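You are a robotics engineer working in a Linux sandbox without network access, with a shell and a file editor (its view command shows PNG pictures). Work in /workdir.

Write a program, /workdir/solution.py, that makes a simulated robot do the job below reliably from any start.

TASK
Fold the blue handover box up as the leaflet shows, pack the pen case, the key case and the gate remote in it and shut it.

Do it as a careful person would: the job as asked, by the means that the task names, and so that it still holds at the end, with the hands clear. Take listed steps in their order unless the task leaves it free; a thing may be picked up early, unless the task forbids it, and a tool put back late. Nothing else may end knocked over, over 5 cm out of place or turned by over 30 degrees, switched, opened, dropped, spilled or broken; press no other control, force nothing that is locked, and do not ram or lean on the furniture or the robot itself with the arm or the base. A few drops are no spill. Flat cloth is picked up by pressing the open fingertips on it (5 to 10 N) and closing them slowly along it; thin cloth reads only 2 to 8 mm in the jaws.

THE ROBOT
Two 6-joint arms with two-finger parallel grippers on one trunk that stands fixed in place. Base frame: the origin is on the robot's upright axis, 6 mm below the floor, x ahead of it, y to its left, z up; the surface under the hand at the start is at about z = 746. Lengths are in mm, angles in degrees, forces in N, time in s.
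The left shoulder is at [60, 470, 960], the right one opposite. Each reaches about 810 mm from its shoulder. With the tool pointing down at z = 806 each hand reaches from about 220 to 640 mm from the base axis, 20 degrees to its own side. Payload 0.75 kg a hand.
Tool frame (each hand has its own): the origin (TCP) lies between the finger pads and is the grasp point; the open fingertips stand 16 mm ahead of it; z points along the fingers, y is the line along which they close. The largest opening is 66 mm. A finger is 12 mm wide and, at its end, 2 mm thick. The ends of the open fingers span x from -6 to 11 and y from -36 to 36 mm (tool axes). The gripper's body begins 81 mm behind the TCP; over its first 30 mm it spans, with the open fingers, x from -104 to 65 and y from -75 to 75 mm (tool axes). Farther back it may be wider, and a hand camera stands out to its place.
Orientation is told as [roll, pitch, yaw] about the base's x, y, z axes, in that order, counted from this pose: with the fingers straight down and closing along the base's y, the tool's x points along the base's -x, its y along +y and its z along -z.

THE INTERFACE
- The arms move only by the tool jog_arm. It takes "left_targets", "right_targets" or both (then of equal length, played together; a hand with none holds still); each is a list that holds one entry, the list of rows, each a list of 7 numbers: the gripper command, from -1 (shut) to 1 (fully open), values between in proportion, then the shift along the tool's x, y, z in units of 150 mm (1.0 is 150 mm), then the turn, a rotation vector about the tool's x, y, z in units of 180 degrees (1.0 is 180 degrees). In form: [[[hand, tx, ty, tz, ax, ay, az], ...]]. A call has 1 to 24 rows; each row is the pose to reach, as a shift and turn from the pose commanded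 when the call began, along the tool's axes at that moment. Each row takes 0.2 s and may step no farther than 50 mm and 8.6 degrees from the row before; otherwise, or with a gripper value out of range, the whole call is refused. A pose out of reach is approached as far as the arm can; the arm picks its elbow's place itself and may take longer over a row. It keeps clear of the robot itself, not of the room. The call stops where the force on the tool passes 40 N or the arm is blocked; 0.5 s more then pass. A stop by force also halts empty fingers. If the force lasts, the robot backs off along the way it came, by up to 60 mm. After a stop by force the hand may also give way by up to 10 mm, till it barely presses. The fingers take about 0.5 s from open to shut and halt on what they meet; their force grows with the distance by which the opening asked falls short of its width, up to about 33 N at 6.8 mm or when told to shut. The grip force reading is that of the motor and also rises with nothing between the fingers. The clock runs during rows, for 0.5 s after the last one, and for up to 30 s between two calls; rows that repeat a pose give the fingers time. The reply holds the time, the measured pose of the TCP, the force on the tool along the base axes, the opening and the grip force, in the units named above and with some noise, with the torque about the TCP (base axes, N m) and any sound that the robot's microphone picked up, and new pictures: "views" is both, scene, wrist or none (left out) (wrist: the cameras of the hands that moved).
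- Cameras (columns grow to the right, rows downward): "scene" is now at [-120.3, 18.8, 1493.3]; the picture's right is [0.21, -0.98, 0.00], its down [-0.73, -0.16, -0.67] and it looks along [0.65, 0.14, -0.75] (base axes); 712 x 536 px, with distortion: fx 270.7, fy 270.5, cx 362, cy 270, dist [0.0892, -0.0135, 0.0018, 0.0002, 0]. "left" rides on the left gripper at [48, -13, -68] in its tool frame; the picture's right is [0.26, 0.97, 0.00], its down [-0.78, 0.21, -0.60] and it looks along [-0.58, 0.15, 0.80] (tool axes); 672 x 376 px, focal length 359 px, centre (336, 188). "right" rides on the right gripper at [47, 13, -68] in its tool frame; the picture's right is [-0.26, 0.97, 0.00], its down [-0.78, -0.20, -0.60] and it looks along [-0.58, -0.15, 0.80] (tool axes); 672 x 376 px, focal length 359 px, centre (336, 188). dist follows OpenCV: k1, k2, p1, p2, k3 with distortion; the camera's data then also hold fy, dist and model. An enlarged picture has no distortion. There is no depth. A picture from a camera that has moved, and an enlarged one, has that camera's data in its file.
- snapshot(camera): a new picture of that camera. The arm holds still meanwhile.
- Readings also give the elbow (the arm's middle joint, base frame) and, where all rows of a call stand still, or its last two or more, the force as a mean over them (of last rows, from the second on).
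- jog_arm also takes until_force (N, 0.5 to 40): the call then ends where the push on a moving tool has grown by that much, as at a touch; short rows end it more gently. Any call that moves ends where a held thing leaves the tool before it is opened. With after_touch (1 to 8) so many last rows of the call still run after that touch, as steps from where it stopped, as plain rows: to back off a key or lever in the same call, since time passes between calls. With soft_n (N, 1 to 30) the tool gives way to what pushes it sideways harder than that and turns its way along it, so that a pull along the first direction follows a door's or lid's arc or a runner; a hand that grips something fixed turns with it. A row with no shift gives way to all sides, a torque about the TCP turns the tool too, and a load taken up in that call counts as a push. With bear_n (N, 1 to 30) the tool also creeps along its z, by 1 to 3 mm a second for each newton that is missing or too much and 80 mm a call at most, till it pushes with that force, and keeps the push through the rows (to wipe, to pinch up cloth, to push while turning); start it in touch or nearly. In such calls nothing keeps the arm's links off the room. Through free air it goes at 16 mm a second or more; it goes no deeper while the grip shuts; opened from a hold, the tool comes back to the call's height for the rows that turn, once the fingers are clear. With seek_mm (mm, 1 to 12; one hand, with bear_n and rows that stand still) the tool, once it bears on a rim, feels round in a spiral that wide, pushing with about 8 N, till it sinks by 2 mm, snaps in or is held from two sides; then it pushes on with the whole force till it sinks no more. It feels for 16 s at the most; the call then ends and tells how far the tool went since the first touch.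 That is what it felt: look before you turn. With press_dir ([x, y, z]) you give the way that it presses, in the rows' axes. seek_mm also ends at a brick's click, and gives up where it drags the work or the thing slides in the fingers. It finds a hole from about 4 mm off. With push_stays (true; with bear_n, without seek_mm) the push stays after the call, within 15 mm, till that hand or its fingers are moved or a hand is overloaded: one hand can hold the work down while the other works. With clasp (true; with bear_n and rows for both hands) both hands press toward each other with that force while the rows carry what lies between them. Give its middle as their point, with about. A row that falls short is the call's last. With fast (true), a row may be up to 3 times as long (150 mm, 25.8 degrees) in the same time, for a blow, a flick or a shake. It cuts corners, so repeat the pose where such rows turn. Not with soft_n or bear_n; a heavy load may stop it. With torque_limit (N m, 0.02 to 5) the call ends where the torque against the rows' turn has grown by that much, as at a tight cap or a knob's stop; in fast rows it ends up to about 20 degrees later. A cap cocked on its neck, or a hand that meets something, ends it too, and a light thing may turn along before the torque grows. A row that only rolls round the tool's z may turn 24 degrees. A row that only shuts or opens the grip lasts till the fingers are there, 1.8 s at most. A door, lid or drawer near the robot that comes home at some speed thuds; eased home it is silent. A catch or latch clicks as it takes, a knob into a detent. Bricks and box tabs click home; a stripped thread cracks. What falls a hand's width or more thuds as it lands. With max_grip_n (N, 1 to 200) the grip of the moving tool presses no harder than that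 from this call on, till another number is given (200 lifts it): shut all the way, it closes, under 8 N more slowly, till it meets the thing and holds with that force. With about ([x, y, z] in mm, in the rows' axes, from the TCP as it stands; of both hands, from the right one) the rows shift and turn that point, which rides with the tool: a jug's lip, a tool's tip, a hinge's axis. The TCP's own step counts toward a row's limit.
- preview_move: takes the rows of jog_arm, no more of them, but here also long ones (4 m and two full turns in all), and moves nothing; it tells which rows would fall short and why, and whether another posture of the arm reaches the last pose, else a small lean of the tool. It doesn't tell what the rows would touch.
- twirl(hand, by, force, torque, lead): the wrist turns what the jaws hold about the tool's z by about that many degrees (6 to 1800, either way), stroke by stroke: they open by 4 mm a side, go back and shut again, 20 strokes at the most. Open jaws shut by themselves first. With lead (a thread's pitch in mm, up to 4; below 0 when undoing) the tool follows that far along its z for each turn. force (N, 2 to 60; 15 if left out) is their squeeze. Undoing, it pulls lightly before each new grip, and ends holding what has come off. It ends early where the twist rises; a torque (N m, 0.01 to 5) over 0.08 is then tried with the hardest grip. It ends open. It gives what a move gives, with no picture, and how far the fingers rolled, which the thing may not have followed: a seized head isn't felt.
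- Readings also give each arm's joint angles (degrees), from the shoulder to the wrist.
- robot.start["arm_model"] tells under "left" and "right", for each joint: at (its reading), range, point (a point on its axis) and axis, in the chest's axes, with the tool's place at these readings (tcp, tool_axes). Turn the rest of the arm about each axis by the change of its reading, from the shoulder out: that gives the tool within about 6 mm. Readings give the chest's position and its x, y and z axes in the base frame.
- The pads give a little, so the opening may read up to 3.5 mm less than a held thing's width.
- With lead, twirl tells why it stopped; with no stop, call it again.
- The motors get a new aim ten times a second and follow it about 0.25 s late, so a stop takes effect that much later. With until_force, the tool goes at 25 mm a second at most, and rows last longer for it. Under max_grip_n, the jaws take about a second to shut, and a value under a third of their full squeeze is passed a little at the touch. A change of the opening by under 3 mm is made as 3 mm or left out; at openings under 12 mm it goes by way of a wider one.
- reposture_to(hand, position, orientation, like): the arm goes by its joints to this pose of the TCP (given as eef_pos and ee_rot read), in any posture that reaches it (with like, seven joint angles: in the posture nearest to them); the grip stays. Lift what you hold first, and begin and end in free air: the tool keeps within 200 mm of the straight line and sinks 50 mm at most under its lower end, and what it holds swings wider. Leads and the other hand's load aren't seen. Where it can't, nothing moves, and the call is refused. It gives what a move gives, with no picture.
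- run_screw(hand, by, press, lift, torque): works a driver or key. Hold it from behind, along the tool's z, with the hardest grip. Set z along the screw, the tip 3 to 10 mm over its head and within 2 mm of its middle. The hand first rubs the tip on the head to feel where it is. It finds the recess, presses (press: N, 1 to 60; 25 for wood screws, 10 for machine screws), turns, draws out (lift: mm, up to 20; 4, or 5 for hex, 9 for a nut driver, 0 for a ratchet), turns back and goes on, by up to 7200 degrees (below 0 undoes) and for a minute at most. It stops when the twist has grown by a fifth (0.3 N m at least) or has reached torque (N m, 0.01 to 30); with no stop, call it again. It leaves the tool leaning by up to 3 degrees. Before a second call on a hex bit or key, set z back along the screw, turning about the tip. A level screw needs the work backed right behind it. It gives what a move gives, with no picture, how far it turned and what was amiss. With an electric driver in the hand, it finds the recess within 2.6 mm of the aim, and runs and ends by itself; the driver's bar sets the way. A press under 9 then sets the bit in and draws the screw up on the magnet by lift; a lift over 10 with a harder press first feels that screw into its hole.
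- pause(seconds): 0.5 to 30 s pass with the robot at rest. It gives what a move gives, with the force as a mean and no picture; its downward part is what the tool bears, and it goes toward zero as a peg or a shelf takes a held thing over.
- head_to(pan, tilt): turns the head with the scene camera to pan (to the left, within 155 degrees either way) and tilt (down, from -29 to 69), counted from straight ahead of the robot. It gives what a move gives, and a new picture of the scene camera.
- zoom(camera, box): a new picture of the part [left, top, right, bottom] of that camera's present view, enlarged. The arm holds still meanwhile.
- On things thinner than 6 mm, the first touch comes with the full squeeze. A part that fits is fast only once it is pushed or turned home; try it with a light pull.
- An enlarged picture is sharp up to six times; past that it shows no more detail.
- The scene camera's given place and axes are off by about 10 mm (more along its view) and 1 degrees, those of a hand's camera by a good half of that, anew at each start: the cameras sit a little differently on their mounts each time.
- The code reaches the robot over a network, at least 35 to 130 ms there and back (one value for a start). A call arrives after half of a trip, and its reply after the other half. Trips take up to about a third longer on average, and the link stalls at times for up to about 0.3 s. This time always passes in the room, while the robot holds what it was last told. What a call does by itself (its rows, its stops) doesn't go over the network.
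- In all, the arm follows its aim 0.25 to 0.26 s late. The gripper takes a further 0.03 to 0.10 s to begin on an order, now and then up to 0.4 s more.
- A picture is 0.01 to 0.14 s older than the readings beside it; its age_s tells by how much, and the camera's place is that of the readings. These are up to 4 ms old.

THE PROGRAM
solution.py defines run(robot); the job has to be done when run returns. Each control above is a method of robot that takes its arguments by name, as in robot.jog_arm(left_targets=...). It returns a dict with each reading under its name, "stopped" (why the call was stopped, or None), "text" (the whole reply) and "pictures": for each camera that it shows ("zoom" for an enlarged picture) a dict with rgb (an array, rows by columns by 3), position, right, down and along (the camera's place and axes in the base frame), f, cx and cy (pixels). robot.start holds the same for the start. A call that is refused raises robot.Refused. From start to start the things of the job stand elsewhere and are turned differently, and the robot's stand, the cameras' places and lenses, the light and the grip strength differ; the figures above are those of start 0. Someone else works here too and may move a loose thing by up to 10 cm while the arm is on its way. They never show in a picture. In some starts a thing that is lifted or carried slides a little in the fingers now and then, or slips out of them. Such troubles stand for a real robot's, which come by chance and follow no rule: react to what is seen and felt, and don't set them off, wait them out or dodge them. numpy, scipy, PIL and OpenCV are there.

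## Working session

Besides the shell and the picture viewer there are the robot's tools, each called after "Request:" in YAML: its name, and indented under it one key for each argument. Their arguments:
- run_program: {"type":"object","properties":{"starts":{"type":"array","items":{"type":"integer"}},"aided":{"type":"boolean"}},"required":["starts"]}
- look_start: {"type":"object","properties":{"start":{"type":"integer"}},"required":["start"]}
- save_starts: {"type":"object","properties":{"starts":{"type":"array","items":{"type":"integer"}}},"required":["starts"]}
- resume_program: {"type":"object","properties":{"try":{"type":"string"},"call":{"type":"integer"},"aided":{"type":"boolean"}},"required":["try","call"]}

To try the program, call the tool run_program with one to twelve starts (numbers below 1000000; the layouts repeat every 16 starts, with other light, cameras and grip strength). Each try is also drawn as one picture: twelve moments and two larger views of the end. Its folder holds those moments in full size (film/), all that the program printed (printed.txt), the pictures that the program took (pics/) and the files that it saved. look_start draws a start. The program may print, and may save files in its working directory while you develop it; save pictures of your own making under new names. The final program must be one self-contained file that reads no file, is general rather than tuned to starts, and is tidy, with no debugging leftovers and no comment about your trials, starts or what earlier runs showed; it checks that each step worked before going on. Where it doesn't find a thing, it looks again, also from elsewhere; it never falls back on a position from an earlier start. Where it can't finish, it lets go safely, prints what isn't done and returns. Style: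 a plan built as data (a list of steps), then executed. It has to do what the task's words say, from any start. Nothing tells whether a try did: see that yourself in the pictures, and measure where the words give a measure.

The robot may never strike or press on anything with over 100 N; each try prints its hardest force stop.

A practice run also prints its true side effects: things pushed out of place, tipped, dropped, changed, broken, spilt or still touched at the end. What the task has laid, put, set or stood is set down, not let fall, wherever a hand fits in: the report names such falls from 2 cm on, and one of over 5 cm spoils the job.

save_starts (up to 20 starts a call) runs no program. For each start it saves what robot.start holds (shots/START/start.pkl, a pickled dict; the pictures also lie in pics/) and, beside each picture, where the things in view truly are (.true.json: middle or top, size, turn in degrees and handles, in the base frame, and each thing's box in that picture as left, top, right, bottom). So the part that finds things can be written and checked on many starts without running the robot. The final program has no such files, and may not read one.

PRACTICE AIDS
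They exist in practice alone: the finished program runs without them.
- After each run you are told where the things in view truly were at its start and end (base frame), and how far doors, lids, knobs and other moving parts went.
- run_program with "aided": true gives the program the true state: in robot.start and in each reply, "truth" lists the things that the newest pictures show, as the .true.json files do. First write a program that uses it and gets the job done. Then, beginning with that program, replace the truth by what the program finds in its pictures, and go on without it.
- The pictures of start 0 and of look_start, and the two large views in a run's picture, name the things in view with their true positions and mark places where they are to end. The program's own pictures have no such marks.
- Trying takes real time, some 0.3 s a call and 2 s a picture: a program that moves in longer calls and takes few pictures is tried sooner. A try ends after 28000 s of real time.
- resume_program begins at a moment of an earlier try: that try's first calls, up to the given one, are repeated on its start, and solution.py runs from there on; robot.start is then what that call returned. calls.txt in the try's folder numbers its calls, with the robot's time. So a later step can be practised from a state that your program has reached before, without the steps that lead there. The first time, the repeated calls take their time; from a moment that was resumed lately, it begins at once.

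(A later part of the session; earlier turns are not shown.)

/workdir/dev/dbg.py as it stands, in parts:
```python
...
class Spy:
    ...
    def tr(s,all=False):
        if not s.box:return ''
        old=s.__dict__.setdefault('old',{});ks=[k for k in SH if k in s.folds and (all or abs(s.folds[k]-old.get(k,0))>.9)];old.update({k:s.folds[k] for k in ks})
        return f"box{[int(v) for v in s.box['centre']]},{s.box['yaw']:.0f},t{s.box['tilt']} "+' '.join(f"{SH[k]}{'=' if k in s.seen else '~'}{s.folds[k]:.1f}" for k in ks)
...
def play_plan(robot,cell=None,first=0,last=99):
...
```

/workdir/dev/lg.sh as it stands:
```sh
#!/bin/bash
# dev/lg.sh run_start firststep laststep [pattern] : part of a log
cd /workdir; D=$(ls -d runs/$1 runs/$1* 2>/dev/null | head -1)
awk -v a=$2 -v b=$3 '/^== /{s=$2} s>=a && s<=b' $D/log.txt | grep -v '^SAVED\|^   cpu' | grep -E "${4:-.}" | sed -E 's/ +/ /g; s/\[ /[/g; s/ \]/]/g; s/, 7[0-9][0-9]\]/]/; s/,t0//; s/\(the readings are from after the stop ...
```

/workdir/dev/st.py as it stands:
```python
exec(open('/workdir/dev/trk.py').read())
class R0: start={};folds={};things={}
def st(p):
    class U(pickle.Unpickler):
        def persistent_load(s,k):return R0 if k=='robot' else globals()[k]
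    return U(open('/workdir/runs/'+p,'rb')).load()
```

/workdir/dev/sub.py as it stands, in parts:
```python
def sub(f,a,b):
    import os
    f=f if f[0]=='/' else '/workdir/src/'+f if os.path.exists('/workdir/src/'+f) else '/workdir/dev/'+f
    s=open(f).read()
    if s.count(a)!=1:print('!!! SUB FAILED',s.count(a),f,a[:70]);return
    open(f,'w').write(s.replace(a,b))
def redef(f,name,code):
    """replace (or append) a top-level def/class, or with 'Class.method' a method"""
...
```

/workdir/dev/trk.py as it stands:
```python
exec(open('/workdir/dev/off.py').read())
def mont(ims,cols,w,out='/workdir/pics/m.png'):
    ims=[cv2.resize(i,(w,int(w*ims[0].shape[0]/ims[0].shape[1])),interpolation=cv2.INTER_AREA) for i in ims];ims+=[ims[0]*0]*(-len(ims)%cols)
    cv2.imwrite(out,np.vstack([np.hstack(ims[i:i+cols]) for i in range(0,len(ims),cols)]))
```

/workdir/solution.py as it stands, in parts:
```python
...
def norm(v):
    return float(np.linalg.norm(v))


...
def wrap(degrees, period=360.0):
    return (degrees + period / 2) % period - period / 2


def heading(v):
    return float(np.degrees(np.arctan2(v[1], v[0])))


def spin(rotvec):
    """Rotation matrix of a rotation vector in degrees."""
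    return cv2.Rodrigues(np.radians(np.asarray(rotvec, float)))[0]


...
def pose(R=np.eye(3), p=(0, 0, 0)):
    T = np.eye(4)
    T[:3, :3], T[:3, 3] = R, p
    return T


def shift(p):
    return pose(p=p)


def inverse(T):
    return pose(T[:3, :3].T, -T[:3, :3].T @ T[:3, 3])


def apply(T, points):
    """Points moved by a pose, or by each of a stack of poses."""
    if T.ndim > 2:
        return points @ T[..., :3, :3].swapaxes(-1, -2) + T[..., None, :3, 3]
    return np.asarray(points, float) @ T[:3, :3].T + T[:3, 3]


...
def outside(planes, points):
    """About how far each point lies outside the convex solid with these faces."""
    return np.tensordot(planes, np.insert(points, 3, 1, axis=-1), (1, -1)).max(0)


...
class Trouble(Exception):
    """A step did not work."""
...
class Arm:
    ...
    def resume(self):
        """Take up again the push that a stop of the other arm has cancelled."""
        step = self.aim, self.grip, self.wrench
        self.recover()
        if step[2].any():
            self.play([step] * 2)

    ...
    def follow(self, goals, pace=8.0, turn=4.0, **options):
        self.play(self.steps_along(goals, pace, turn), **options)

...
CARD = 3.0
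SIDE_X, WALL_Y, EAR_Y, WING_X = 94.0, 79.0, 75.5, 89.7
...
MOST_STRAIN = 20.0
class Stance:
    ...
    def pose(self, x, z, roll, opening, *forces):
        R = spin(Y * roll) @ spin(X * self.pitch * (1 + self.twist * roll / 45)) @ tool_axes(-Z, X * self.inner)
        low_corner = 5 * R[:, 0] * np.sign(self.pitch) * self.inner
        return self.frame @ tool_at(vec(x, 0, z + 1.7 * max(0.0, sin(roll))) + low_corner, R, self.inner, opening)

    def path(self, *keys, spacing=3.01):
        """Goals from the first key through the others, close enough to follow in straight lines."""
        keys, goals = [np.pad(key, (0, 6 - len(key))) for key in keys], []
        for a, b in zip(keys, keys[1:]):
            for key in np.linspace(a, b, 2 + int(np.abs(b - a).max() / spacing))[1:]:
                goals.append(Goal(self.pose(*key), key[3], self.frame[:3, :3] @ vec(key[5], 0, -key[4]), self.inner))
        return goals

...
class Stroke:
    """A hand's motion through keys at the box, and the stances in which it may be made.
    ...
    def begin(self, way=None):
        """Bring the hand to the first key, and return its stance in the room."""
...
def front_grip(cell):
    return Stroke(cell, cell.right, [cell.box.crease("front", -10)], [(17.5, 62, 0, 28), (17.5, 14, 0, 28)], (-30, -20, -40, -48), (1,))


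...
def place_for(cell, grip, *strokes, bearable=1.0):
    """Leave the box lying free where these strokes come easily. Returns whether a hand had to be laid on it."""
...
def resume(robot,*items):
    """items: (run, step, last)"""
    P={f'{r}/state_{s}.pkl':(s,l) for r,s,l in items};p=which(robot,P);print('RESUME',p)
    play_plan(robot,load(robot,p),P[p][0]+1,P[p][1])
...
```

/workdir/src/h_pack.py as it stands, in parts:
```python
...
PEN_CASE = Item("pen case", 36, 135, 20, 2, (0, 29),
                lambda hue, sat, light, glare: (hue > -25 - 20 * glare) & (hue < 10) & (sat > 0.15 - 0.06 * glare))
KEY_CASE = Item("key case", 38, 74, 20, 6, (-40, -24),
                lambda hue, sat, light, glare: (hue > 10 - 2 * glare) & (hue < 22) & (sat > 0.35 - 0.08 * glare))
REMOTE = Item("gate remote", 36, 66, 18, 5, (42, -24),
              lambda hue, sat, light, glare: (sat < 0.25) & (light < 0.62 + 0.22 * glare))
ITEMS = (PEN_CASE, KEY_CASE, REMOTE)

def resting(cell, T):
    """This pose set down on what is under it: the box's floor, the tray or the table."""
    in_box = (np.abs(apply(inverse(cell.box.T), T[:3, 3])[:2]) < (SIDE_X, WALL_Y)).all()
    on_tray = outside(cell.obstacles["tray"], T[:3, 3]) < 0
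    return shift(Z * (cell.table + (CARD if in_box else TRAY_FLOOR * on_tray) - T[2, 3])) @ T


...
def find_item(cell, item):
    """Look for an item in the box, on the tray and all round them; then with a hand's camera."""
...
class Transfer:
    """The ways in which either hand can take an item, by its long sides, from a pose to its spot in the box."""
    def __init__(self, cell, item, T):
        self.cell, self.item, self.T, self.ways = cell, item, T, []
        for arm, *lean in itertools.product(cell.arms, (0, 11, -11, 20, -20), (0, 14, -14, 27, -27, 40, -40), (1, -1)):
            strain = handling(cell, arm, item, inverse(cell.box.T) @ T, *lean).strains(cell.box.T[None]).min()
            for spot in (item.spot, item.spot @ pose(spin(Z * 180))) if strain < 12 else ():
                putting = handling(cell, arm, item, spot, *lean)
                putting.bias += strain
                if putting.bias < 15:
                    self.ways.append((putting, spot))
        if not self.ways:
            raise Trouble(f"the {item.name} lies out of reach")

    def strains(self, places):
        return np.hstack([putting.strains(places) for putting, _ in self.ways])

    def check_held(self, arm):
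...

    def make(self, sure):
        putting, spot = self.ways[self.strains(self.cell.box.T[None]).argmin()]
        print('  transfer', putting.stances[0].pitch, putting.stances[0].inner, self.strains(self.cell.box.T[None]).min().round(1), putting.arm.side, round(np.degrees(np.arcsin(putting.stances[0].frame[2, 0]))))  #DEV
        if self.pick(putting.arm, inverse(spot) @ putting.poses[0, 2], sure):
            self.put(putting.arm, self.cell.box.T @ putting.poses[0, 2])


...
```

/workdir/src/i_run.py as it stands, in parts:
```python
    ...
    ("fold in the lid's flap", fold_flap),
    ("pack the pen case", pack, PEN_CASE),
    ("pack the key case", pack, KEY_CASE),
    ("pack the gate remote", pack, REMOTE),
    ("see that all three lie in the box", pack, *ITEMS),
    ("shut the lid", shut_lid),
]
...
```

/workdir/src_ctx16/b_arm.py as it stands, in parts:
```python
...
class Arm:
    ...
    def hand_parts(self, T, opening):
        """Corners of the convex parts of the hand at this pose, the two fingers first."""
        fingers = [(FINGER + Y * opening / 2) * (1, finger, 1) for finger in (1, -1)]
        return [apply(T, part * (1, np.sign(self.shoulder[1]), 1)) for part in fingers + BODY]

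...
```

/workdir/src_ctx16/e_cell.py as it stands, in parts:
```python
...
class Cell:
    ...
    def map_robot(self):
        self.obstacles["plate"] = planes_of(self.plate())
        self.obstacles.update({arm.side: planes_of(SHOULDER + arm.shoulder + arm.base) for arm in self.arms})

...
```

```bash
cd /workdir; cat src/b_arm.py
```

```text
# ---------------------------------------------------------------- arms

class Trouble(Exception):
    """A step did not work."""


OPEN = 66.0
TIP = vec(4.7, 0.0, 16.0)
JOINT_LOW = vec(-170, -100, 24, -170, 12, -170)
JOINT_HIGH = vec(170, 67, 170, 170, 122, 170)
# A joint rests short of its command by these weights of [weight, way, way * |load|], in degrees.
LAG_GUESS = np.array([[0, 0.15, 0], [-0.155, 0.25, 0.08], [-0.13, 0.15, 0.13],
                      [-0.3, 0.15, 0], [-0.3, 0.25, 0], [0, 0.2, 0]])
LAG_DOUBT = np.array([[0.01, 0.03, 0.01], [0.04, 0.1, 0.03], [0.05, 0.1, 0.04],
                      [0.2, 0.04, 0.05], [0.2, 0.04, 0.05], [0.01, 0.04, 0.01]])
# Degrees by which each joint gives under one newton metre.
GIVE = vec(0.95, 0.216, 0.22, 3.0, 0.7, 3.0)
# The robot stops at a force reading of 40 N, which includes the joints' friction.
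FORCE_CEILING = 32.0


def fingertip(finger, opening):
    """End of one finger's pad (finger is +1 or -1, or 0 for the middle) in the tool frame."""
    return TIP + Y * finger * opening / 2


def tool_at(point, R, finger=0, opening=0.0):
    """Tool pose with orientation R that puts a fingertip at point."""
    return pose(R, point - R @ fingertip(finger, opening))


# A finger, with y counted from its pad; then the rail, the body and the cameras of a hand.
FINGER = sections((16, (-0.25, 9.73), (0.03, 1.72)), (-16, (-11.58, 16.12), (3.07, 15.6)),
                  (-46, (-23, 23), (6, 23)), (-72, (-23, 23), (8.5, 26)))
BODY = [sections((-72, (-22, 22), (-75, 75)), (-100, (-22, 22), (-75, 75))),
        sections((-90, (-40, 40), (-40, 40)), (-230, (-40, 40), (-40, 40))),
        sections((-100, (-106, -30), (-23, 23)), (-145, (-106, -30), (-23, 23))),
        sections((-64, (40, 69), (-26, 0)), (-92, (40, 69), (-26, 0)))]
FINGER_PLANES, BODY_PLANES = planes_of(FINGER), [planes_of(part) for part in BODY]


class Goal:
    """A tool pose and opening, and the force that one of the fingertips is to exert there."""

    def __init__(self, T, opening, force=(0, 0, 0), finger=0):
        self.T, self.opening = T, opening
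        self.wrench = np.concatenate([force, np.cross(T[:3, :3] @ fingertip(finger, opening), force)])


class Arm:
    """One arm: its kinematics, the errors of its readings, and the lag of its soft joints."""

    def __init__(self, robot, side):
        self.robot, self.side, self.partner = robot, side, None
        model = robot.start["arm_model"][side]
        points = np.array(model["point"]) + robot.start["chest position"]
        self.shoulder = points[1]
        upper = points[3] - points[1]
        self.upper = norm(upper)
        self.crook = heading(vec(upper[2], upper @ unit(np.cross(model["axis"][1], Z)))) - model["at"][1]
        self.fore = norm(points[5] - points[3])
        self.hand = norm(np.subtract(model["tcp"], model["point"][5]))
        self.offsets, self.base = np.zeros(6), np.zeros(3)
        self.reply = robot.start
        self.command = pose(squared(np.transpose(model["tool_axes"])), np.add(model["tcp"], robot.start["chest position"]))
        self.mount = inverse(self.command) @ camera_pose(robot.start["pictures"][side])
        self.signs = np.sign((self.links(self.angles(self.command))[1] * np.delete(model["axis"], 2, axis=0)).sum(1))
        self.aim = self.joints()
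        self.way, self.lead, self.trim, self.wrench = np.zeros((4, 6))
        self.grip, self.astray, self.clicks = OPEN, True, 0
        self.lag = LAG_GUESS.copy()
        self.lag_cov = np.array([np.diag(d ** 2) for d in LAG_DOUBT])

    def links(self, q):
        """Points and axes of the joints, and the tool pose, as the motors reckon them."""
        turn = spin(Z * q[0])
        elbow = self.shoulder + turn @ spin(Y * (q[1] + self.crook)) @ Z * self.upper
        fore = turn @ spin(Y * (q[1] + q[2])) @ spin(Z * q[3])
        wrist = elbow + fore[:, 2] * self.fore
        R = fore @ spin(Y * q[4]) @ spin(Z * q[5])
        points = np.array([self.shoulder, self.shoulder, elbow, wrist, wrist, wrist])
        axes = np.array([Z, turn[:, 1], turn[:, 1], fore[:, 2], fore[:, 1], R[:, 2]])
        return points, axes, pose(R, wrist + R[:, 2] * self.hand)

    def angles(self, T):
        """Inverse of links, for a pose or a stack of poses."""
        reach = T[..., :3, 3] - T[..., :3, 2] * self.hand - self.shoulder
        waist, out, up = np.arctan2(reach[..., 1], reach[..., 0]), np.hypot(reach[..., 0], reach[..., 1]), reach[..., 2]
        bend = np.arccos(np.clip((out ** 2 + up ** 2 - self.upper ** 2 - self.fore ** 2) / (2 * self.upper * self.fore), -1, 1))
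        lean = np.arctan2(out, up) - np.arctan2(self.fore * np.sin(bend), self.upper + self.fore * np.cos(bend))
        xy = (T[..., 0, :3] + 1j * T[..., 1, :3]) * np.exp(-1j * waist)[..., None]
        zx = (T[..., 2, :3] + 1j * xy.real) * np.exp(-1j * (lean + bend))[..., None]
        x, y, z = zx.imag, xy.imag, zx.real
        wrist = np.arctan2(y[..., 2], x[..., 2]), np.arccos(np.clip(z[..., 2], -1, 1)), np.arctan2(z[..., 1], -z[..., 0])
        return np.degrees(np.stack([waist, lean, bend, *wrist], axis=-1)) + self.crook * vec(0, -1, 1, 0, 0, 0)

    def load(self, q):
        """Rough torque of the arm's own weight on each joint, in N m."""
        points, axes, T = self.links(q)
        weights = [(1, 7.8, 0.3 * points[1] + 0.7 * points[2]), (2, 7.2, 0.38 * points[2] + 0.62 * points[3]),
                   (5, 7.2, apply(T, (-8, 0, -108)))]
        torque = np.zeros(6)
        for last, newtons, centre in weights:
            torque[:last + 1] += (np.cross(centre - points, -Z * newtons) * axes).sum(1)[:last + 1] / 1000
        return torque

    def joints(self):
        """The joint readings, made finer by the reading of the tool's place."""
        q = self.signs * np.delete(self.reply[self.side + "_joint angles"], 2)
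        points, axes, T = self.links(q)
        J = np.radians(np.cross(axes, T[:3, 3] - points))
        return q + J @ np.linalg.solve(J.T @ J + 6 * np.eye(3), self.reply[self.side + "_eef_pos"] - T[:3, 3])

    def reposture(self, T):
        """Go to a pose by the joints; afterwards the commanded pose is known exactly."""
        turn = Rotation.from_matrix(T[:3, :3] @ TOOL_DOWN).as_euler("xyz", degrees=True)
        like = np.insert(self.signs * self.angles(T), 2, 0)
        self.hear(self.robot.reposture_to(hand=self.side, position=T[:3, 3].tolist(), orientation=turn.tolist(), like=like.tolist()))
        self.command, self.aim = T, self.joints()
        self.way, self.trim, self.wrench = np.zeros((3, 6))
        self.lead, self.astray = self.angles(T) - self.aim, False

    def true_pose(self, q):
        return shift(self.base) @ self.links(q + self.offsets)[2]

    def solve(self, T):
        return self.angles(shift(-self.base) @ T) - self.offsets

    def margin(self, T):
        """Degrees by which the joints stay inside their range at this pose, or at each of a stack of poses."""
        q = self.solve(T)
        return np.minimum(q - JOINT_LOW, JOINT_HIGH - q).min(-1)

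    def clearance(self, points, T, opening=None):
        """How far the hand stays from these points at this pose; without an opening, the fingers do not count."""
        local = apply(inverse(T), points) * (1, np.sign(self.shoulder[1]), 1)
        gaps = [outside(planes, local) for planes in BODY_PLANES]
        if opening is not None:
            gaps.append(outside(FINGER_PLANES, np.column_stack([local[:, 0], np.abs(local[:, 1]) - opening / 2, local[:, 2]])))
        return np.min(gaps, initial=99.0)

    def hand_parts(self, T, opening):
        """Corners of the convex parts of the hand at this pose, the two fingers first."""
        fingers = [(FINGER + Y * opening / 2) * (1, finger, 1) for finger in (1, -1)]
        return [apply(T, part * (1, np.sign(self.shoulder[1]), 1)) for part in fingers + BODY]

    def solids(self):
        """Corners of the convex parts of the hand and the arm as they stand."""
        joints = self.links(self.joints() + self.offsets)[0] + self.base
        return self.hand_parts(self.tool, self.opening) + [rounded(joints[1:3], 42), rounded(joints[2:4], 42)]

    @property
    def tool(self):
        return self.true_pose(self.joints())

    @property
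    def target(self):
        return self.true_pose(self.aim)

    @property
    def opening(self):
        return self.reply[self.side + "_opening"]

    @property
    def force(self):
        return np.array(self.reply[self.side + "_contact_force"])

    def tip(self, finger=0):
        return apply(self.tool, fingertip(finger, self.opening))

    def compliance(self, way):
        """Millimetres by which the tool gives in this direction under one newton."""
        points, axes, T = self.links(self.aim)
        return np.radians(GIVE) @ (np.cross(axes, T[:3, 3] - points) @ way) ** 2 / 1000

    def lag_terms(self, q, effort=0.0):
        weight = self.load(q)
        return np.stack([weight, self.way, self.way * np.abs(weight - effort)], axis=1)

    def learn_lag(self):
        """Refine the lag model from where a move through free air came to rest."""
        q = self.joints()
        terms, lags = self.lag_terms(q), self.angles(self.command) - q
        for j in np.flatnonzero(np.abs(self.way) > 0.99):
            gain = self.lag_cov[j] @ terms[j] / (terms[j] @ self.lag_cov[j] @ terms[j] + 0.12 ** 2)
            self.lag[j] += gain * np.clip(lags[j] - self.lag[j] @ terms[j], -0.6, 0.6)
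            self.lag_cov[j] -= np.outer(gain, terms[j] @ self.lag_cov[j])

    def steps_along(self, goals, pace, turn):
        """Joint angles, opening and wrench, row by row, along straight lines through goals."""
        steps, T, grip, wrench = [], self.target, self.grip, self.wrench
        for goal in goals:
            if self.margin(goal.T) < min(-5, self.margin(T) - 1):
                raise Trouble(f"the {self.side} arm cannot reach its next pose")
            move = pose_vector(inverse(T) @ goal.T)
            count = max(1, int(np.ceil(max(norm(move[:3]) / pace, norm(move[3:]) / turn))))
            for share in np.arange(1, count + 1) / count:
                steps.append((self.solve(blend(T, goal.T, share)), grip + (goal.opening - grip) * share,
                              wrench + (goal.wrench - wrench) * share))
            T, grip, wrench = goal.T, goal.opening, goal.wrench
        return steps

    def advance(self, step):
        """Move the commanded pose on by a row, ahead of the joints by their lag and give. Returns the lead still owed."""
        q, self.grip, self.wrench = step
        self.way, self.aim = np.clip(self.way + (q - self.aim) / 0.08, -1, 1), q
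        points, axes, T = self.links(q)
        levers = np.hstack([np.cross(axes, T[:3, 3] - points), axes]) / 1000
        effort = levers @ self.wrench
        lags = self.lag * self.lag_terms(q, effort)
        friction = lags[:, 1:].sum(1)
        felt = np.linalg.lstsq(levers, friction / GIVE, rcond=0.01)[0][:3]
        share = max([0.0] + [s for s in np.linspace(0, 1, 11) if norm(self.wrench[:3] + s * felt) < FORCE_CEILING])
        lead = lags[:, 0] + share * friction + GIVE * effort + self.trim
        self.lead = self.lead + (lead - self.lead) / max(1.0, np.abs(lead - self.lead).max() / 0.8)
        self.command = self.links(q + self.lead)[2]
        return np.abs(lead - self.lead).max()

    def recover(self):
        """After a stop, reckon the commanded pose from the force on the tool."""
        self.aim, self.astray = self.joints(), True
        self.way, self.trim, self.wrench = np.zeros((3, 6))
        points, axes, T = self.links(self.aim)
        effort = -np.cross(axes, T[:3, 3] - points) @ self.force / 1000 - axes @ self.reply[self.side + "_torque"]
        self.lead = (self.lag[:, 0] * self.load(self.aim) + GIVE * effort) * (1, 1, 1, 0, 0, 0)
        self.command = self.links(self.aim + self.lead)[2]

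    def resume(self):
        """Take up again the push that a stop of the other arm has cancelled."""
        step = self.aim, self.grip, self.wrench
        self.recover()
        if step[2].any():
            self.play([step] * 2)

    def hear(self, reply):
        self.reply = self.partner.reply = reply
        self.clicks += str(reply.get("heard")).count("click")

    def hold(self, seconds):
        self.hear(self.robot.pause(seconds=seconds))

    def play(self, steps, **options):
        """Run steps. A stop is trouble, unless something has merely left the jaws."""
        steps = list(steps)
        while steps:
            rows, sent, origin = [], [], inverse(self.command)
            length = 24 if len(steps) > 32 or len(steps) < 23 else len(steps) - 9
            while steps and len(rows) < length:
                sent.append(steps[0])
                if self.advance(steps[0]) < 0.01 or len(steps) > 1:
                    steps.pop(0)
                move = pose_vector(origin @ self.command)
                rows.append([float(np.clip(2 * self.grip / OPEN - 1, -1, 1)), *(move[:3] / 150).tolist(), *(move[3:] / 180).tolist()])
            self.hear(self.robot.jog_arm(**{self.side + "_targets": [rows]}, **options))
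            servo_log(self, options)  #DEV
            if self.reply["stopped"] or re.search("commanded pose|out of reach", self.reply["text"]):
                slip = re.search(r"row (\d+).*left the tool", self.reply["text"])
                self.recover()
                if not slip:
                    self.partner.recover()
                    raise Trouble(f"the {self.side} arm was stopped")
                self.partner.resume()
                steps = sent[min(int(slip[1]), len(sent)) - 1:] + steps

    def follow(self, goals, pace=8.0, turn=4.0, **options):
        self.play(self.steps_along(goals, pace, turn), **options)

    def move(self, T, opening=None, pace=8.0, turn=4.0, **options):
        self.follow([Goal(T, self.grip if opening is None else opening)], pace, turn, **options)

    def jaws(self, opening, rows=2, **options):
        self.play([(self.aim, opening, self.wrench)] * rows, **options)

    def raised(self, T, height):
        """The pose lifted till the whole hand is at this height or more, and eased where the arm cannot reach that."""
        q = self.solve(T)
        T = shift(Z * max(0.0, height - np.vstack(self.hand_parts(T, OPEN))[:, 2].min())) @ T
        while self.solve(T)[2] < JOINT_LOW[2]:
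            T = shift(-3 * unit((T[:3, 3] - T[:3, 2] * self.hand - self.shoulder) * (1, 1, 0))) @ T
        return self.true_pose(np.clip(q + wrap(self.solve(T) - q), JOINT_LOW - 2, JOINT_HIGH + 2))

    def route(self, goal, height, count):
        """Poses from above where the hand is to above goal, with the joints turning evenly."""
        ends = [self.solve(self.raised(T, height)) for T in (self.target, goal)]
        return [self.raised(self.true_pose(q), height) for q in np.linspace(*ends, count + 1)]

    def swing(self, goal, opening, height):
        """Go to goal through free air, with the whole hand at this height or more on the way."""
        if self.margin(goal) < -5:
            raise Trouble(f"the {self.side} arm cannot reach its next pose")
        self.trim, self.wrench = np.zeros((2, 6))
        if self.astray or np.abs(self.aim - self.joints()).max() > 40:
            self.move(self.raised(self.target, height + 10), pace=15)
            self.reposture(self.links(self.aim)[2])
        fine = self.route(goal, height, 20)
        moves = [pose_vector(inverse(a) @ b) for a, b in zip(fine, fine[1:])]
        count = 1 + int(20 * max(max(norm(m[:3]) / 36, norm(m[3:]) / 6.5) for m in moves))
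        steps = self.steps_along([Goal(fine[0], self.grip)], 25, 6)
        steps += [(self.solve(T), grip, self.wrench)
                  for T, grip in zip(self.route(goal, height, count), np.linspace(self.grip, opening, count + 1))][1:]
        count = 2 + int(norm(pose_vector(inverse(goal) @ fine[-1]) * (1, 1, 1, 5, 5, 5)) / 16)
        steps += [(self.solve(blend(fine[-1], goal, sin(90 * share))), opening, self.wrench) for share in np.arange(1, count + 1) / count]
        self.play(steps + steps[-1:])
        self.learn_lag()

    def ease(self, *shares):
        """Lessen the push without moving."""
        self.play([(self.aim, self.grip, self.wrench * share) for share in shares])

    def unload(self):
        """Take the push off the fingertips where they are, so that nothing jerks when they leave."""
        if self.wrench[2] < -18:
            self.ease(0.8, 0.65)
        here = self.tool
        self.follow([Goal(here, self.grip, Z * self.wrench[2] * share) for share in (0.8, 0.8, 0.3, 0.3, 0, 0)])

    def withdraw(self, distance, opening=None):
        """Draw the hand back along its fingers."""
        self.move(self.raised(self.target @ shift(-Z * distance), 0), opening, pace=12)

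    def settle(self, within=1.5, tries=4):
        """Lean on the command till the tool is within so many millimetres of its target."""
        for _ in range(tries):
            miss = pose_vector(inverse(self.target) @ self.tool)
            print('   settle', self.side, miss) if VERBOSE else 0  #DEV
            if norm(miss[:3]) < within and norm(miss[3:]) < within / 2:
                return
            short = self.aim - self.joints()
            against = short * self.way < -0.08
            self.way = np.where(against, np.sign(short) * 0.5, self.way)
            self.trim = self.trim + np.where(against, 0, np.clip(short, -2, 2))
            self.jaws(self.grip, rows=1)
```

```bash
cd /workdir; bash dev/ed.sh <<'E'
sub('h_pack.py','''def resting(cell, T):
    """This pose set down on what is under it: the box's floor, the tray or the table."""
    in_box = (np.abs(apply(inverse(cell.box.T), T[:3, 3])[:2]) < (SIDE_X, WALL_Y)).all()
    on_tray = outside(cell.obstacles["tray"], T[:3, 3]) < 0
    return shift(Z * (cell.table + (CARD if in_box else''','''def in_box(cell, T):
    return (np.abs(apply(inverse(cell.box.T), T[:3, 3])[:2]) < (SIDE_X, WALL_Y)).all()


def resting(cell, T):
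    """This pose set down on what is under it: the box's floor, the tray or the table."""
    on_tray = outside(cell.obstacles["tray"], T[:3, 3]) < 0
    return shift(Z * (cell.table + (CARD if in_box(cell, T) else''')
sub('h_pack.py','''        if not self.ways:
            raise Trouble(f"the {item.name} lies out of reach")

    def strains(self, places):
        return np.hstack([putting.strains(places) for putting, _ in self.ways])
''','''        self.nearer_arm = min(cell.arms, key=self.distance)

    def distance(self, arm):
        return norm((self.T[:3, 3] - arm.shoulder)[:2])

    def strains(self, places):
        return np.hstack([putting.strains(places) for putting, _ in self.ways])

    def strain(self):
        return self.strains(self.cell.box.T[None]).min() if self.ways else np.inf

    def too_far(self):
        return self.strain() > 7 and self.distance(self.nearer_arm) > 580 and not in_box(self.cell, self.T)

    def draw_nearer(self):
        """Hook the shut fingertips behind the item and slide it sideways, toward the arm."""
        arm, T, behind = self.nearer_arm, self.T, -self.item.width / 2 - 14
        frame = inverse(self.cell.box.T) @ T @ pose(spin(Z * 180 * (T[:3, 0] @ (T[:3, 3] - arm.shoulder) > 0)))
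        keys = [(x, z, 38, 0) for x, z in ((behind, 50), (behind, 10), (35, 10), (29, 10), (29, 50))]
        arm.follow(Stroke(self.cell, arm, [frame], keys, (0, 15, -15)).begin().path(*keys))
''')
sub('h_pack.py','''    def make(self, sure):
''','''    def make(self, sure):
        if self.strain() > 1.5 * MOST_STRAIN:
            raise Trouble(f"neither hand can get at the {self.item.name}")
''')
redef('h_pack.py','pack','''
def pack(cell, items, leave_far_ones=False):
    """Put each item in its spot, unless it lies there. One that is far off can wait till the others are out of its way."""
    for item in items:
        tried_at = np.inf
        for _ in range(8):
            T = find_item(cell, item)
            miss = inverse(cell.box.T @ item.spot) @ T
            if np.abs(miss[:2, 3]).max() < 9 and abs(wrap(heading(miss[:, 0]), 180)) < 9:
                break
            transfer = Transfer(cell, item, T)
            if transfer.ways and place_for(cell, front_grip(cell), transfer, bearable=3):
                continue
            if not transfer.too_far():
                transfer.make(sure=norm(T[:3, 3] - tried_at) < 5)
                tried_at = T[:3, 3]
            elif leave_far_ones:
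                break
            else:
                transfer.draw_nearer()
        else:
            raise Trouble(f"the {item.name} does not lie in its place")
''')
sub('i_run.py','''    ("pack the pen case", pack, PEN_CASE),
    ("pack the key case", pack, KEY_CASE),
    ("pack the gate remote", pack, REMOTE),
    ("see that all three lie in the box", pack, *ITEMS),
''','''    ("pack the pen case", pack, [PEN_CASE], True),
    ("pack the key case", pack, [KEY_CASE], True),
    ("pack the gate remote", pack, [REMOTE], True),
    ("draw nearer and pack what lay too far off", pack, ITEMS),
    ("see that all three lie in the box", pack, ITEMS),
''')
E
bash dev/mk.sh <<'E'
@experiment
def run(robot): resume(robot,('105_start58',24,99))
E
sed -n '/^class Transfer/,/def check_held/p' solution.py
```

```text
class Transfer:
    """The ways in which either hand can take an item, by its long sides, from a pose to its spot in the box."""

    def __init__(self, cell, item, T):
        self.cell, self.item, self.T, self.ways = cell, item, T, []
        for arm, *lean in itertools.product(cell.arms, (0, 11, -11, 20, -20), (0, 14, -14, 27, -27, 40, -40), (1, -1)):
            strain = handling(cell, arm, item, inverse(cell.box.T) @ T, *lean).strains(cell.box.T[None]).min()
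            for spot in (item.spot, item.spot @ pose(spin(Z * 180))) if strain < 12 else ():
                putting = handling(cell, arm, item, spot, *lean)
                putting.bias += strain
                if putting.bias < 15:
                    self.ways.append((putting, spot))
        self.nearer_arm = min(cell.arms, key=self.distance)

    def distance(self, arm):
        return norm((self.T[:3, 3] - arm.shoulder)[:2])

    def strains(self, places):
        return np.hstack([putting.strains(places) for putting, _ in self.ways])

    def strain(self):
        return self.strains(self.cell.box.T[None]).min() if self.ways else np.inf

    def too_far(self):
        return self.strain() > 7 and self.distance(self.nearer_arm) > 580 and not in_box(self.cell, self.T)

    def draw_nearer(self):
        """Hook the shut fingertips behind the item and slide it sideways, toward the arm."""
        arm, T, behind = self.nearer_arm, self.T, -self.item.width / 2 - 14
        frame = inverse(self.cell.box.T) @ T @ pose(spin(Z * 180 * (T[:3, 0] @ (T[:3, 3] - arm.shoulder) > 0)))
        keys = [(x, z, 38, 0) for x, z in ((behind, 50), (behind, 10), (35, 10), (29, 10), (29, 50))]
        arm.follow(Stroke(self.cell, arm, [frame], keys, (0, 15, -15)).begin().path(*keys))

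    def check_held(self, arm):
```

```bash
cd /workdir; python3 - <<'E'
exec(open('/workdir/dev/st.py').read())
cell,n,f,th=st('105_start58/state_24.pkl');cell.map_robot()
for d in (0,20,40,60):
    T=pose(spin(Z*21),(600+d*.83,-101+d*.56,733.3));tr=Transfer(cell,PEN_CASE,T)
    arm=tr.nearer_arm;behind=-32
    frame = inverse(cell.box.T) @ T @ pose(spin(Z * 180 * (T[:3, 0] @ (T[:3, 3] - arm.shoulder) > 0)))
    keys = [(x, z, 38, 0) for x, z in ((behind, 50), (behind, 10), (35, 10), (29, 10), (29, 50))]
    s=Stroke(cell, arm, [frame], keys, (0, 15, -15))
    print(d,len(tr.ways),tr.strain(),tr.too_far(),s.strains(cell.box.T[None]),[round(np.vstack(arm.hand_parts(cell.box.T@p[2],0)[2:])[:,2].min()-cell.table) for p in s.poses])
T=pose(spin(Z*21),(600-55*.93,-101-55*.36,733.3));tr=Transfer(cell,PEN_CASE,T);print(len(tr.ways),tr.strain())
E
```

```text
0 10 58.62230223475381 True [[ 1.1  0.7 15.9 10.3 25.6 23.9]] [39, 39, 32, 34, 34, 32]
20 0 inf True [[ 7.3  5.9 34.4 24.1 13.5 15.6]] [39, 39, 32, 34, 34, 32]
40 0 inf True [[26.8 22.1 68.5 67.7 17.9 20.5]] [39, 39, 32, 34, 34, 32]
60 0 inf True [[65.4 65.5 67.8 67.  68.  69. ]] [39, 39, 32, 34, 34, 32]
45 15.260257112285764
```

Request:
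resume_program:
  try: "105_start58"
  call: 631
  aided: true

```text
start 58: the program ran to its end; ended at 1749 s after 185 calls; force stops 0; side effects: none; picture: runs/106_start58/film.png
truly, at the start (base frame, mm): blue handover box middle [404.0, 202.0, 742.0], turned 51.0 degrees; pen case middle [583.0, -99.0, 756.0], turned -70.0 degrees; blue handover box inside top [402.0, 203.0, 744.0], turned 51.0 degrees; key case middle [454.0, -114.0, 756.0], turned -67.0 degrees; gate remote middle [529.0, -137.0, 755.0], turned -79.0 degrees; handover goods tray middle [522.0, -118.0, 746.0], turned -72.0 degrees; blue handover box left side middle [328.0, 109.0, 742.0], turned to 0.0 degrees (shut 90.0, open 0.0); blue handover box left back ear middle [248.0, 175.0, 742.0], turned to 0.0 degrees (shut 90.0, open 0.0); blue handover box left front ear middle [410.0, 43.0, 742.0], turned to -0.0 degrees (shut 90.0, open 0.0); blue handover box back wall middle [322.0, 268.0, 742.0], turned to -0.0 degrees (shut 90.0, open 0.0); blue handover box front wall middle [485.0, 136.0, 742.0], turned to -0.0 degrees (shut 90.0, open 0.0); blue handover box left lid wing middle [174.0, 248.0, 742.0], turned to 0.0 degrees (shut 90.0, open 0.0); blue handover box wall top middle [508.0, 118.0, 742.0], turned to -0.0 degrees (shut 90.0, open 0.0); blue handover box lid middle [245.0, 330.0, 742.0], turned to -0.0 degrees (shut 90.0, open 0.0); blue handover box inner wall middle [530.0, 100.0, 742.0], turned to -0.0 degrees (shut 90.0, open 0.0); blue handover box right side middle [479.0, 295.0, 742.0], turned to -0.0 degrees (shut 90.0, open 0.0)
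truly, at the end (base frame, mm): blue handover box middle [413.0, 45.0, 742.0], turned 15.0 degrees; pen case middle [407.0, 72.0, 754.0], turned -165.0 degrees; blue handover box inside top [413.0, 47.0, 744.0], turned 15.0 degrees; key case middle [380.0, 11.0, 754.0], turned -166.0 degrees; gate remote middle [461.0, 38.0, 753.0], turned -163.0 degrees
truly, parts that move: blue handover box left side turns from 90 (shut) to 0 (open) degrees: 0 at the start, 0 to 144.8 on the way, 89.8 at the end; blue handover box left back ear turns from 90 (shut) to 0 (open) degrees: 0 at the start, -19.7 to 146 on the way, 89.5 at the end; blue handover box left front ear turns from 90 (shut) to 0 (open) degrees: -0 at the start, -19.5 to 134.9 on the way, 89.6 at the end; blue handover box back wall turns from 90 (shut) to 0 (open) degrees: -0 at the start, -0.6 to 90.5 on the way, 87.7 at the end; blue handover box front wall turns from 90 (shut) to 0 (open) degrees: -0 at the start, -0.1 to 90.4 on the way, 89.5 at the end; blue handover box left lid wing turns from 90 (shut) to 0 (open) degrees: 0 at the start, -4.9 to 162.5 on the way, 95.9 at the end; blue handover box wall top turns from 90 (shut) to 0 (open) degrees: -0 at the start, -0 to 103.6 on the way, 94.9 at the end; blue handover box lid turns from 90 (shut) to 0 (open) degrees: -0 at the start, -5.2 to 94.9 on the way, 94.8 at the end
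```

```bash
cd /workdir; bash dev/lg.sh 106_start58 25 30 '==\|transfer\|plan\|While\|stroke\|DONE\|TXT\|pen case.*inbox' | cut -c1-200 | head -70
```

```text
(no output)
```

```bash
cd /workdir; grep -E '==|transfer|plan|While|stroke|DONE|TXT|pen case.*inbox' runs/106_start58/log.txt | tr -s ' ' | cut -c1-220 | head -70
```

```text
== 25 pack the pen case
[635] sight pen case scene 0.92 [ 600.3 -101.6 733.3] -69 inbox [ 58.2 -215.9] true (array([ 598., -115., 752.]), -70.0)
 plan 38.7 [428. 41.] 14 [0.7, 36.0]
 stroke right -30 1 0 0.0
[657] sight pen case scene 0.92 [ 600.3 -101.6 733.3] -69 inbox [ 129.9 -183.8] true (array([ 598., -115., 752.]), -70.0)
== 26 pack the key case
 transfer 14 1 0.4 right 0
== 27 pack the gate remote
 transfer -40 1 2.7 right 0
== 28 draw nearer and pack what lay too far off
[713] sight pen case scene 0.92 [602.8 -99.6 733.3] -69 inbox [ 131.6 -183. ] true (array([ 601., -113., 752.]), -71.0)
 stroke right 0 -1 0 1.2
[729] sight pen case scene 0.93 [ 563.8 -115.6 733.3] -69 inbox [ 89.7 -187.8] true (array([ 562., -128., 752.]), -70.0)
 transfer -14 1 6.4 right 20
[736] sight pen case right 0.95 [ 559.8 -122.6 733.3] -69 inbox [ 83.9 -193.4] true (array([ 562., -128., 752.]), -70.0)
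[752] sight pen case scene 0.92 [426.7 78.7 731.3] 16 inbox [10.2 36.1] true (array([427., 67., 750.]), 15.0)
 transfer 0 1 0.0 left 0
[757] sight pen case left 0.95 [424.2 77.7 731.3] 15 inbox [ 7.5 35.8] true (array([427., 67., 750.]), 15.0)
[771] sight pen case scene 0.89 [420.2 68.7 731.3] 16 inbox [ 1.2 28.2] true (array([421., 58., 750.]), -165.0)
== 29 see that all three lie in the box
[777] sight pen case scene 0.89 [420.2 68.7 731.3] 16 inbox [ 1.2 28.2] true (array([421., 58., 750.]), -165.0)
== 30 shut the lid
 stroke right 0 1 0 0.0
 stroke left 0 -1 0 0.0
ALL DONE box[413, 45, 742],15,t0 L~89.8 R~89.8 LF~89.6 RF~89.6 LB~89.5 RB~89.5 F~89.5 T~94.9 I~84.3 B~87.7 lid~94.8 flap~84.9 LW~95.9 RW~93.7
```

```bash
cd /workdir; bash dev/ed.sh <<'E'
sub('h_pack.py','(35, 10), (29, 10), (29, 50)','(60, 10), (54, 10), (54, 50)')
E
bash dev/mk.sh <<'E'
@experiment
def run(robot): play_plan(robot)
E
df -h /workdir | tail -1; cat dev/sum.sh
```

```text
/dev/vda        252G   27G   55G  33% /
#!/bin/bash
# dev/sum.sh RUN : troubles of each start
cd /workdir
for D in runs/$1_*; do echo "## $D $(tail -1 $D/log.txt | cut -c1-170)"; awk '/^== /{s=$2} /^While|Traceback|Error|NOT DONE/{print "   " s": "$0}' $D/log.txt | sed 's/While trying to [^:]*://' | uniq -c | cut -c1-150; done
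```

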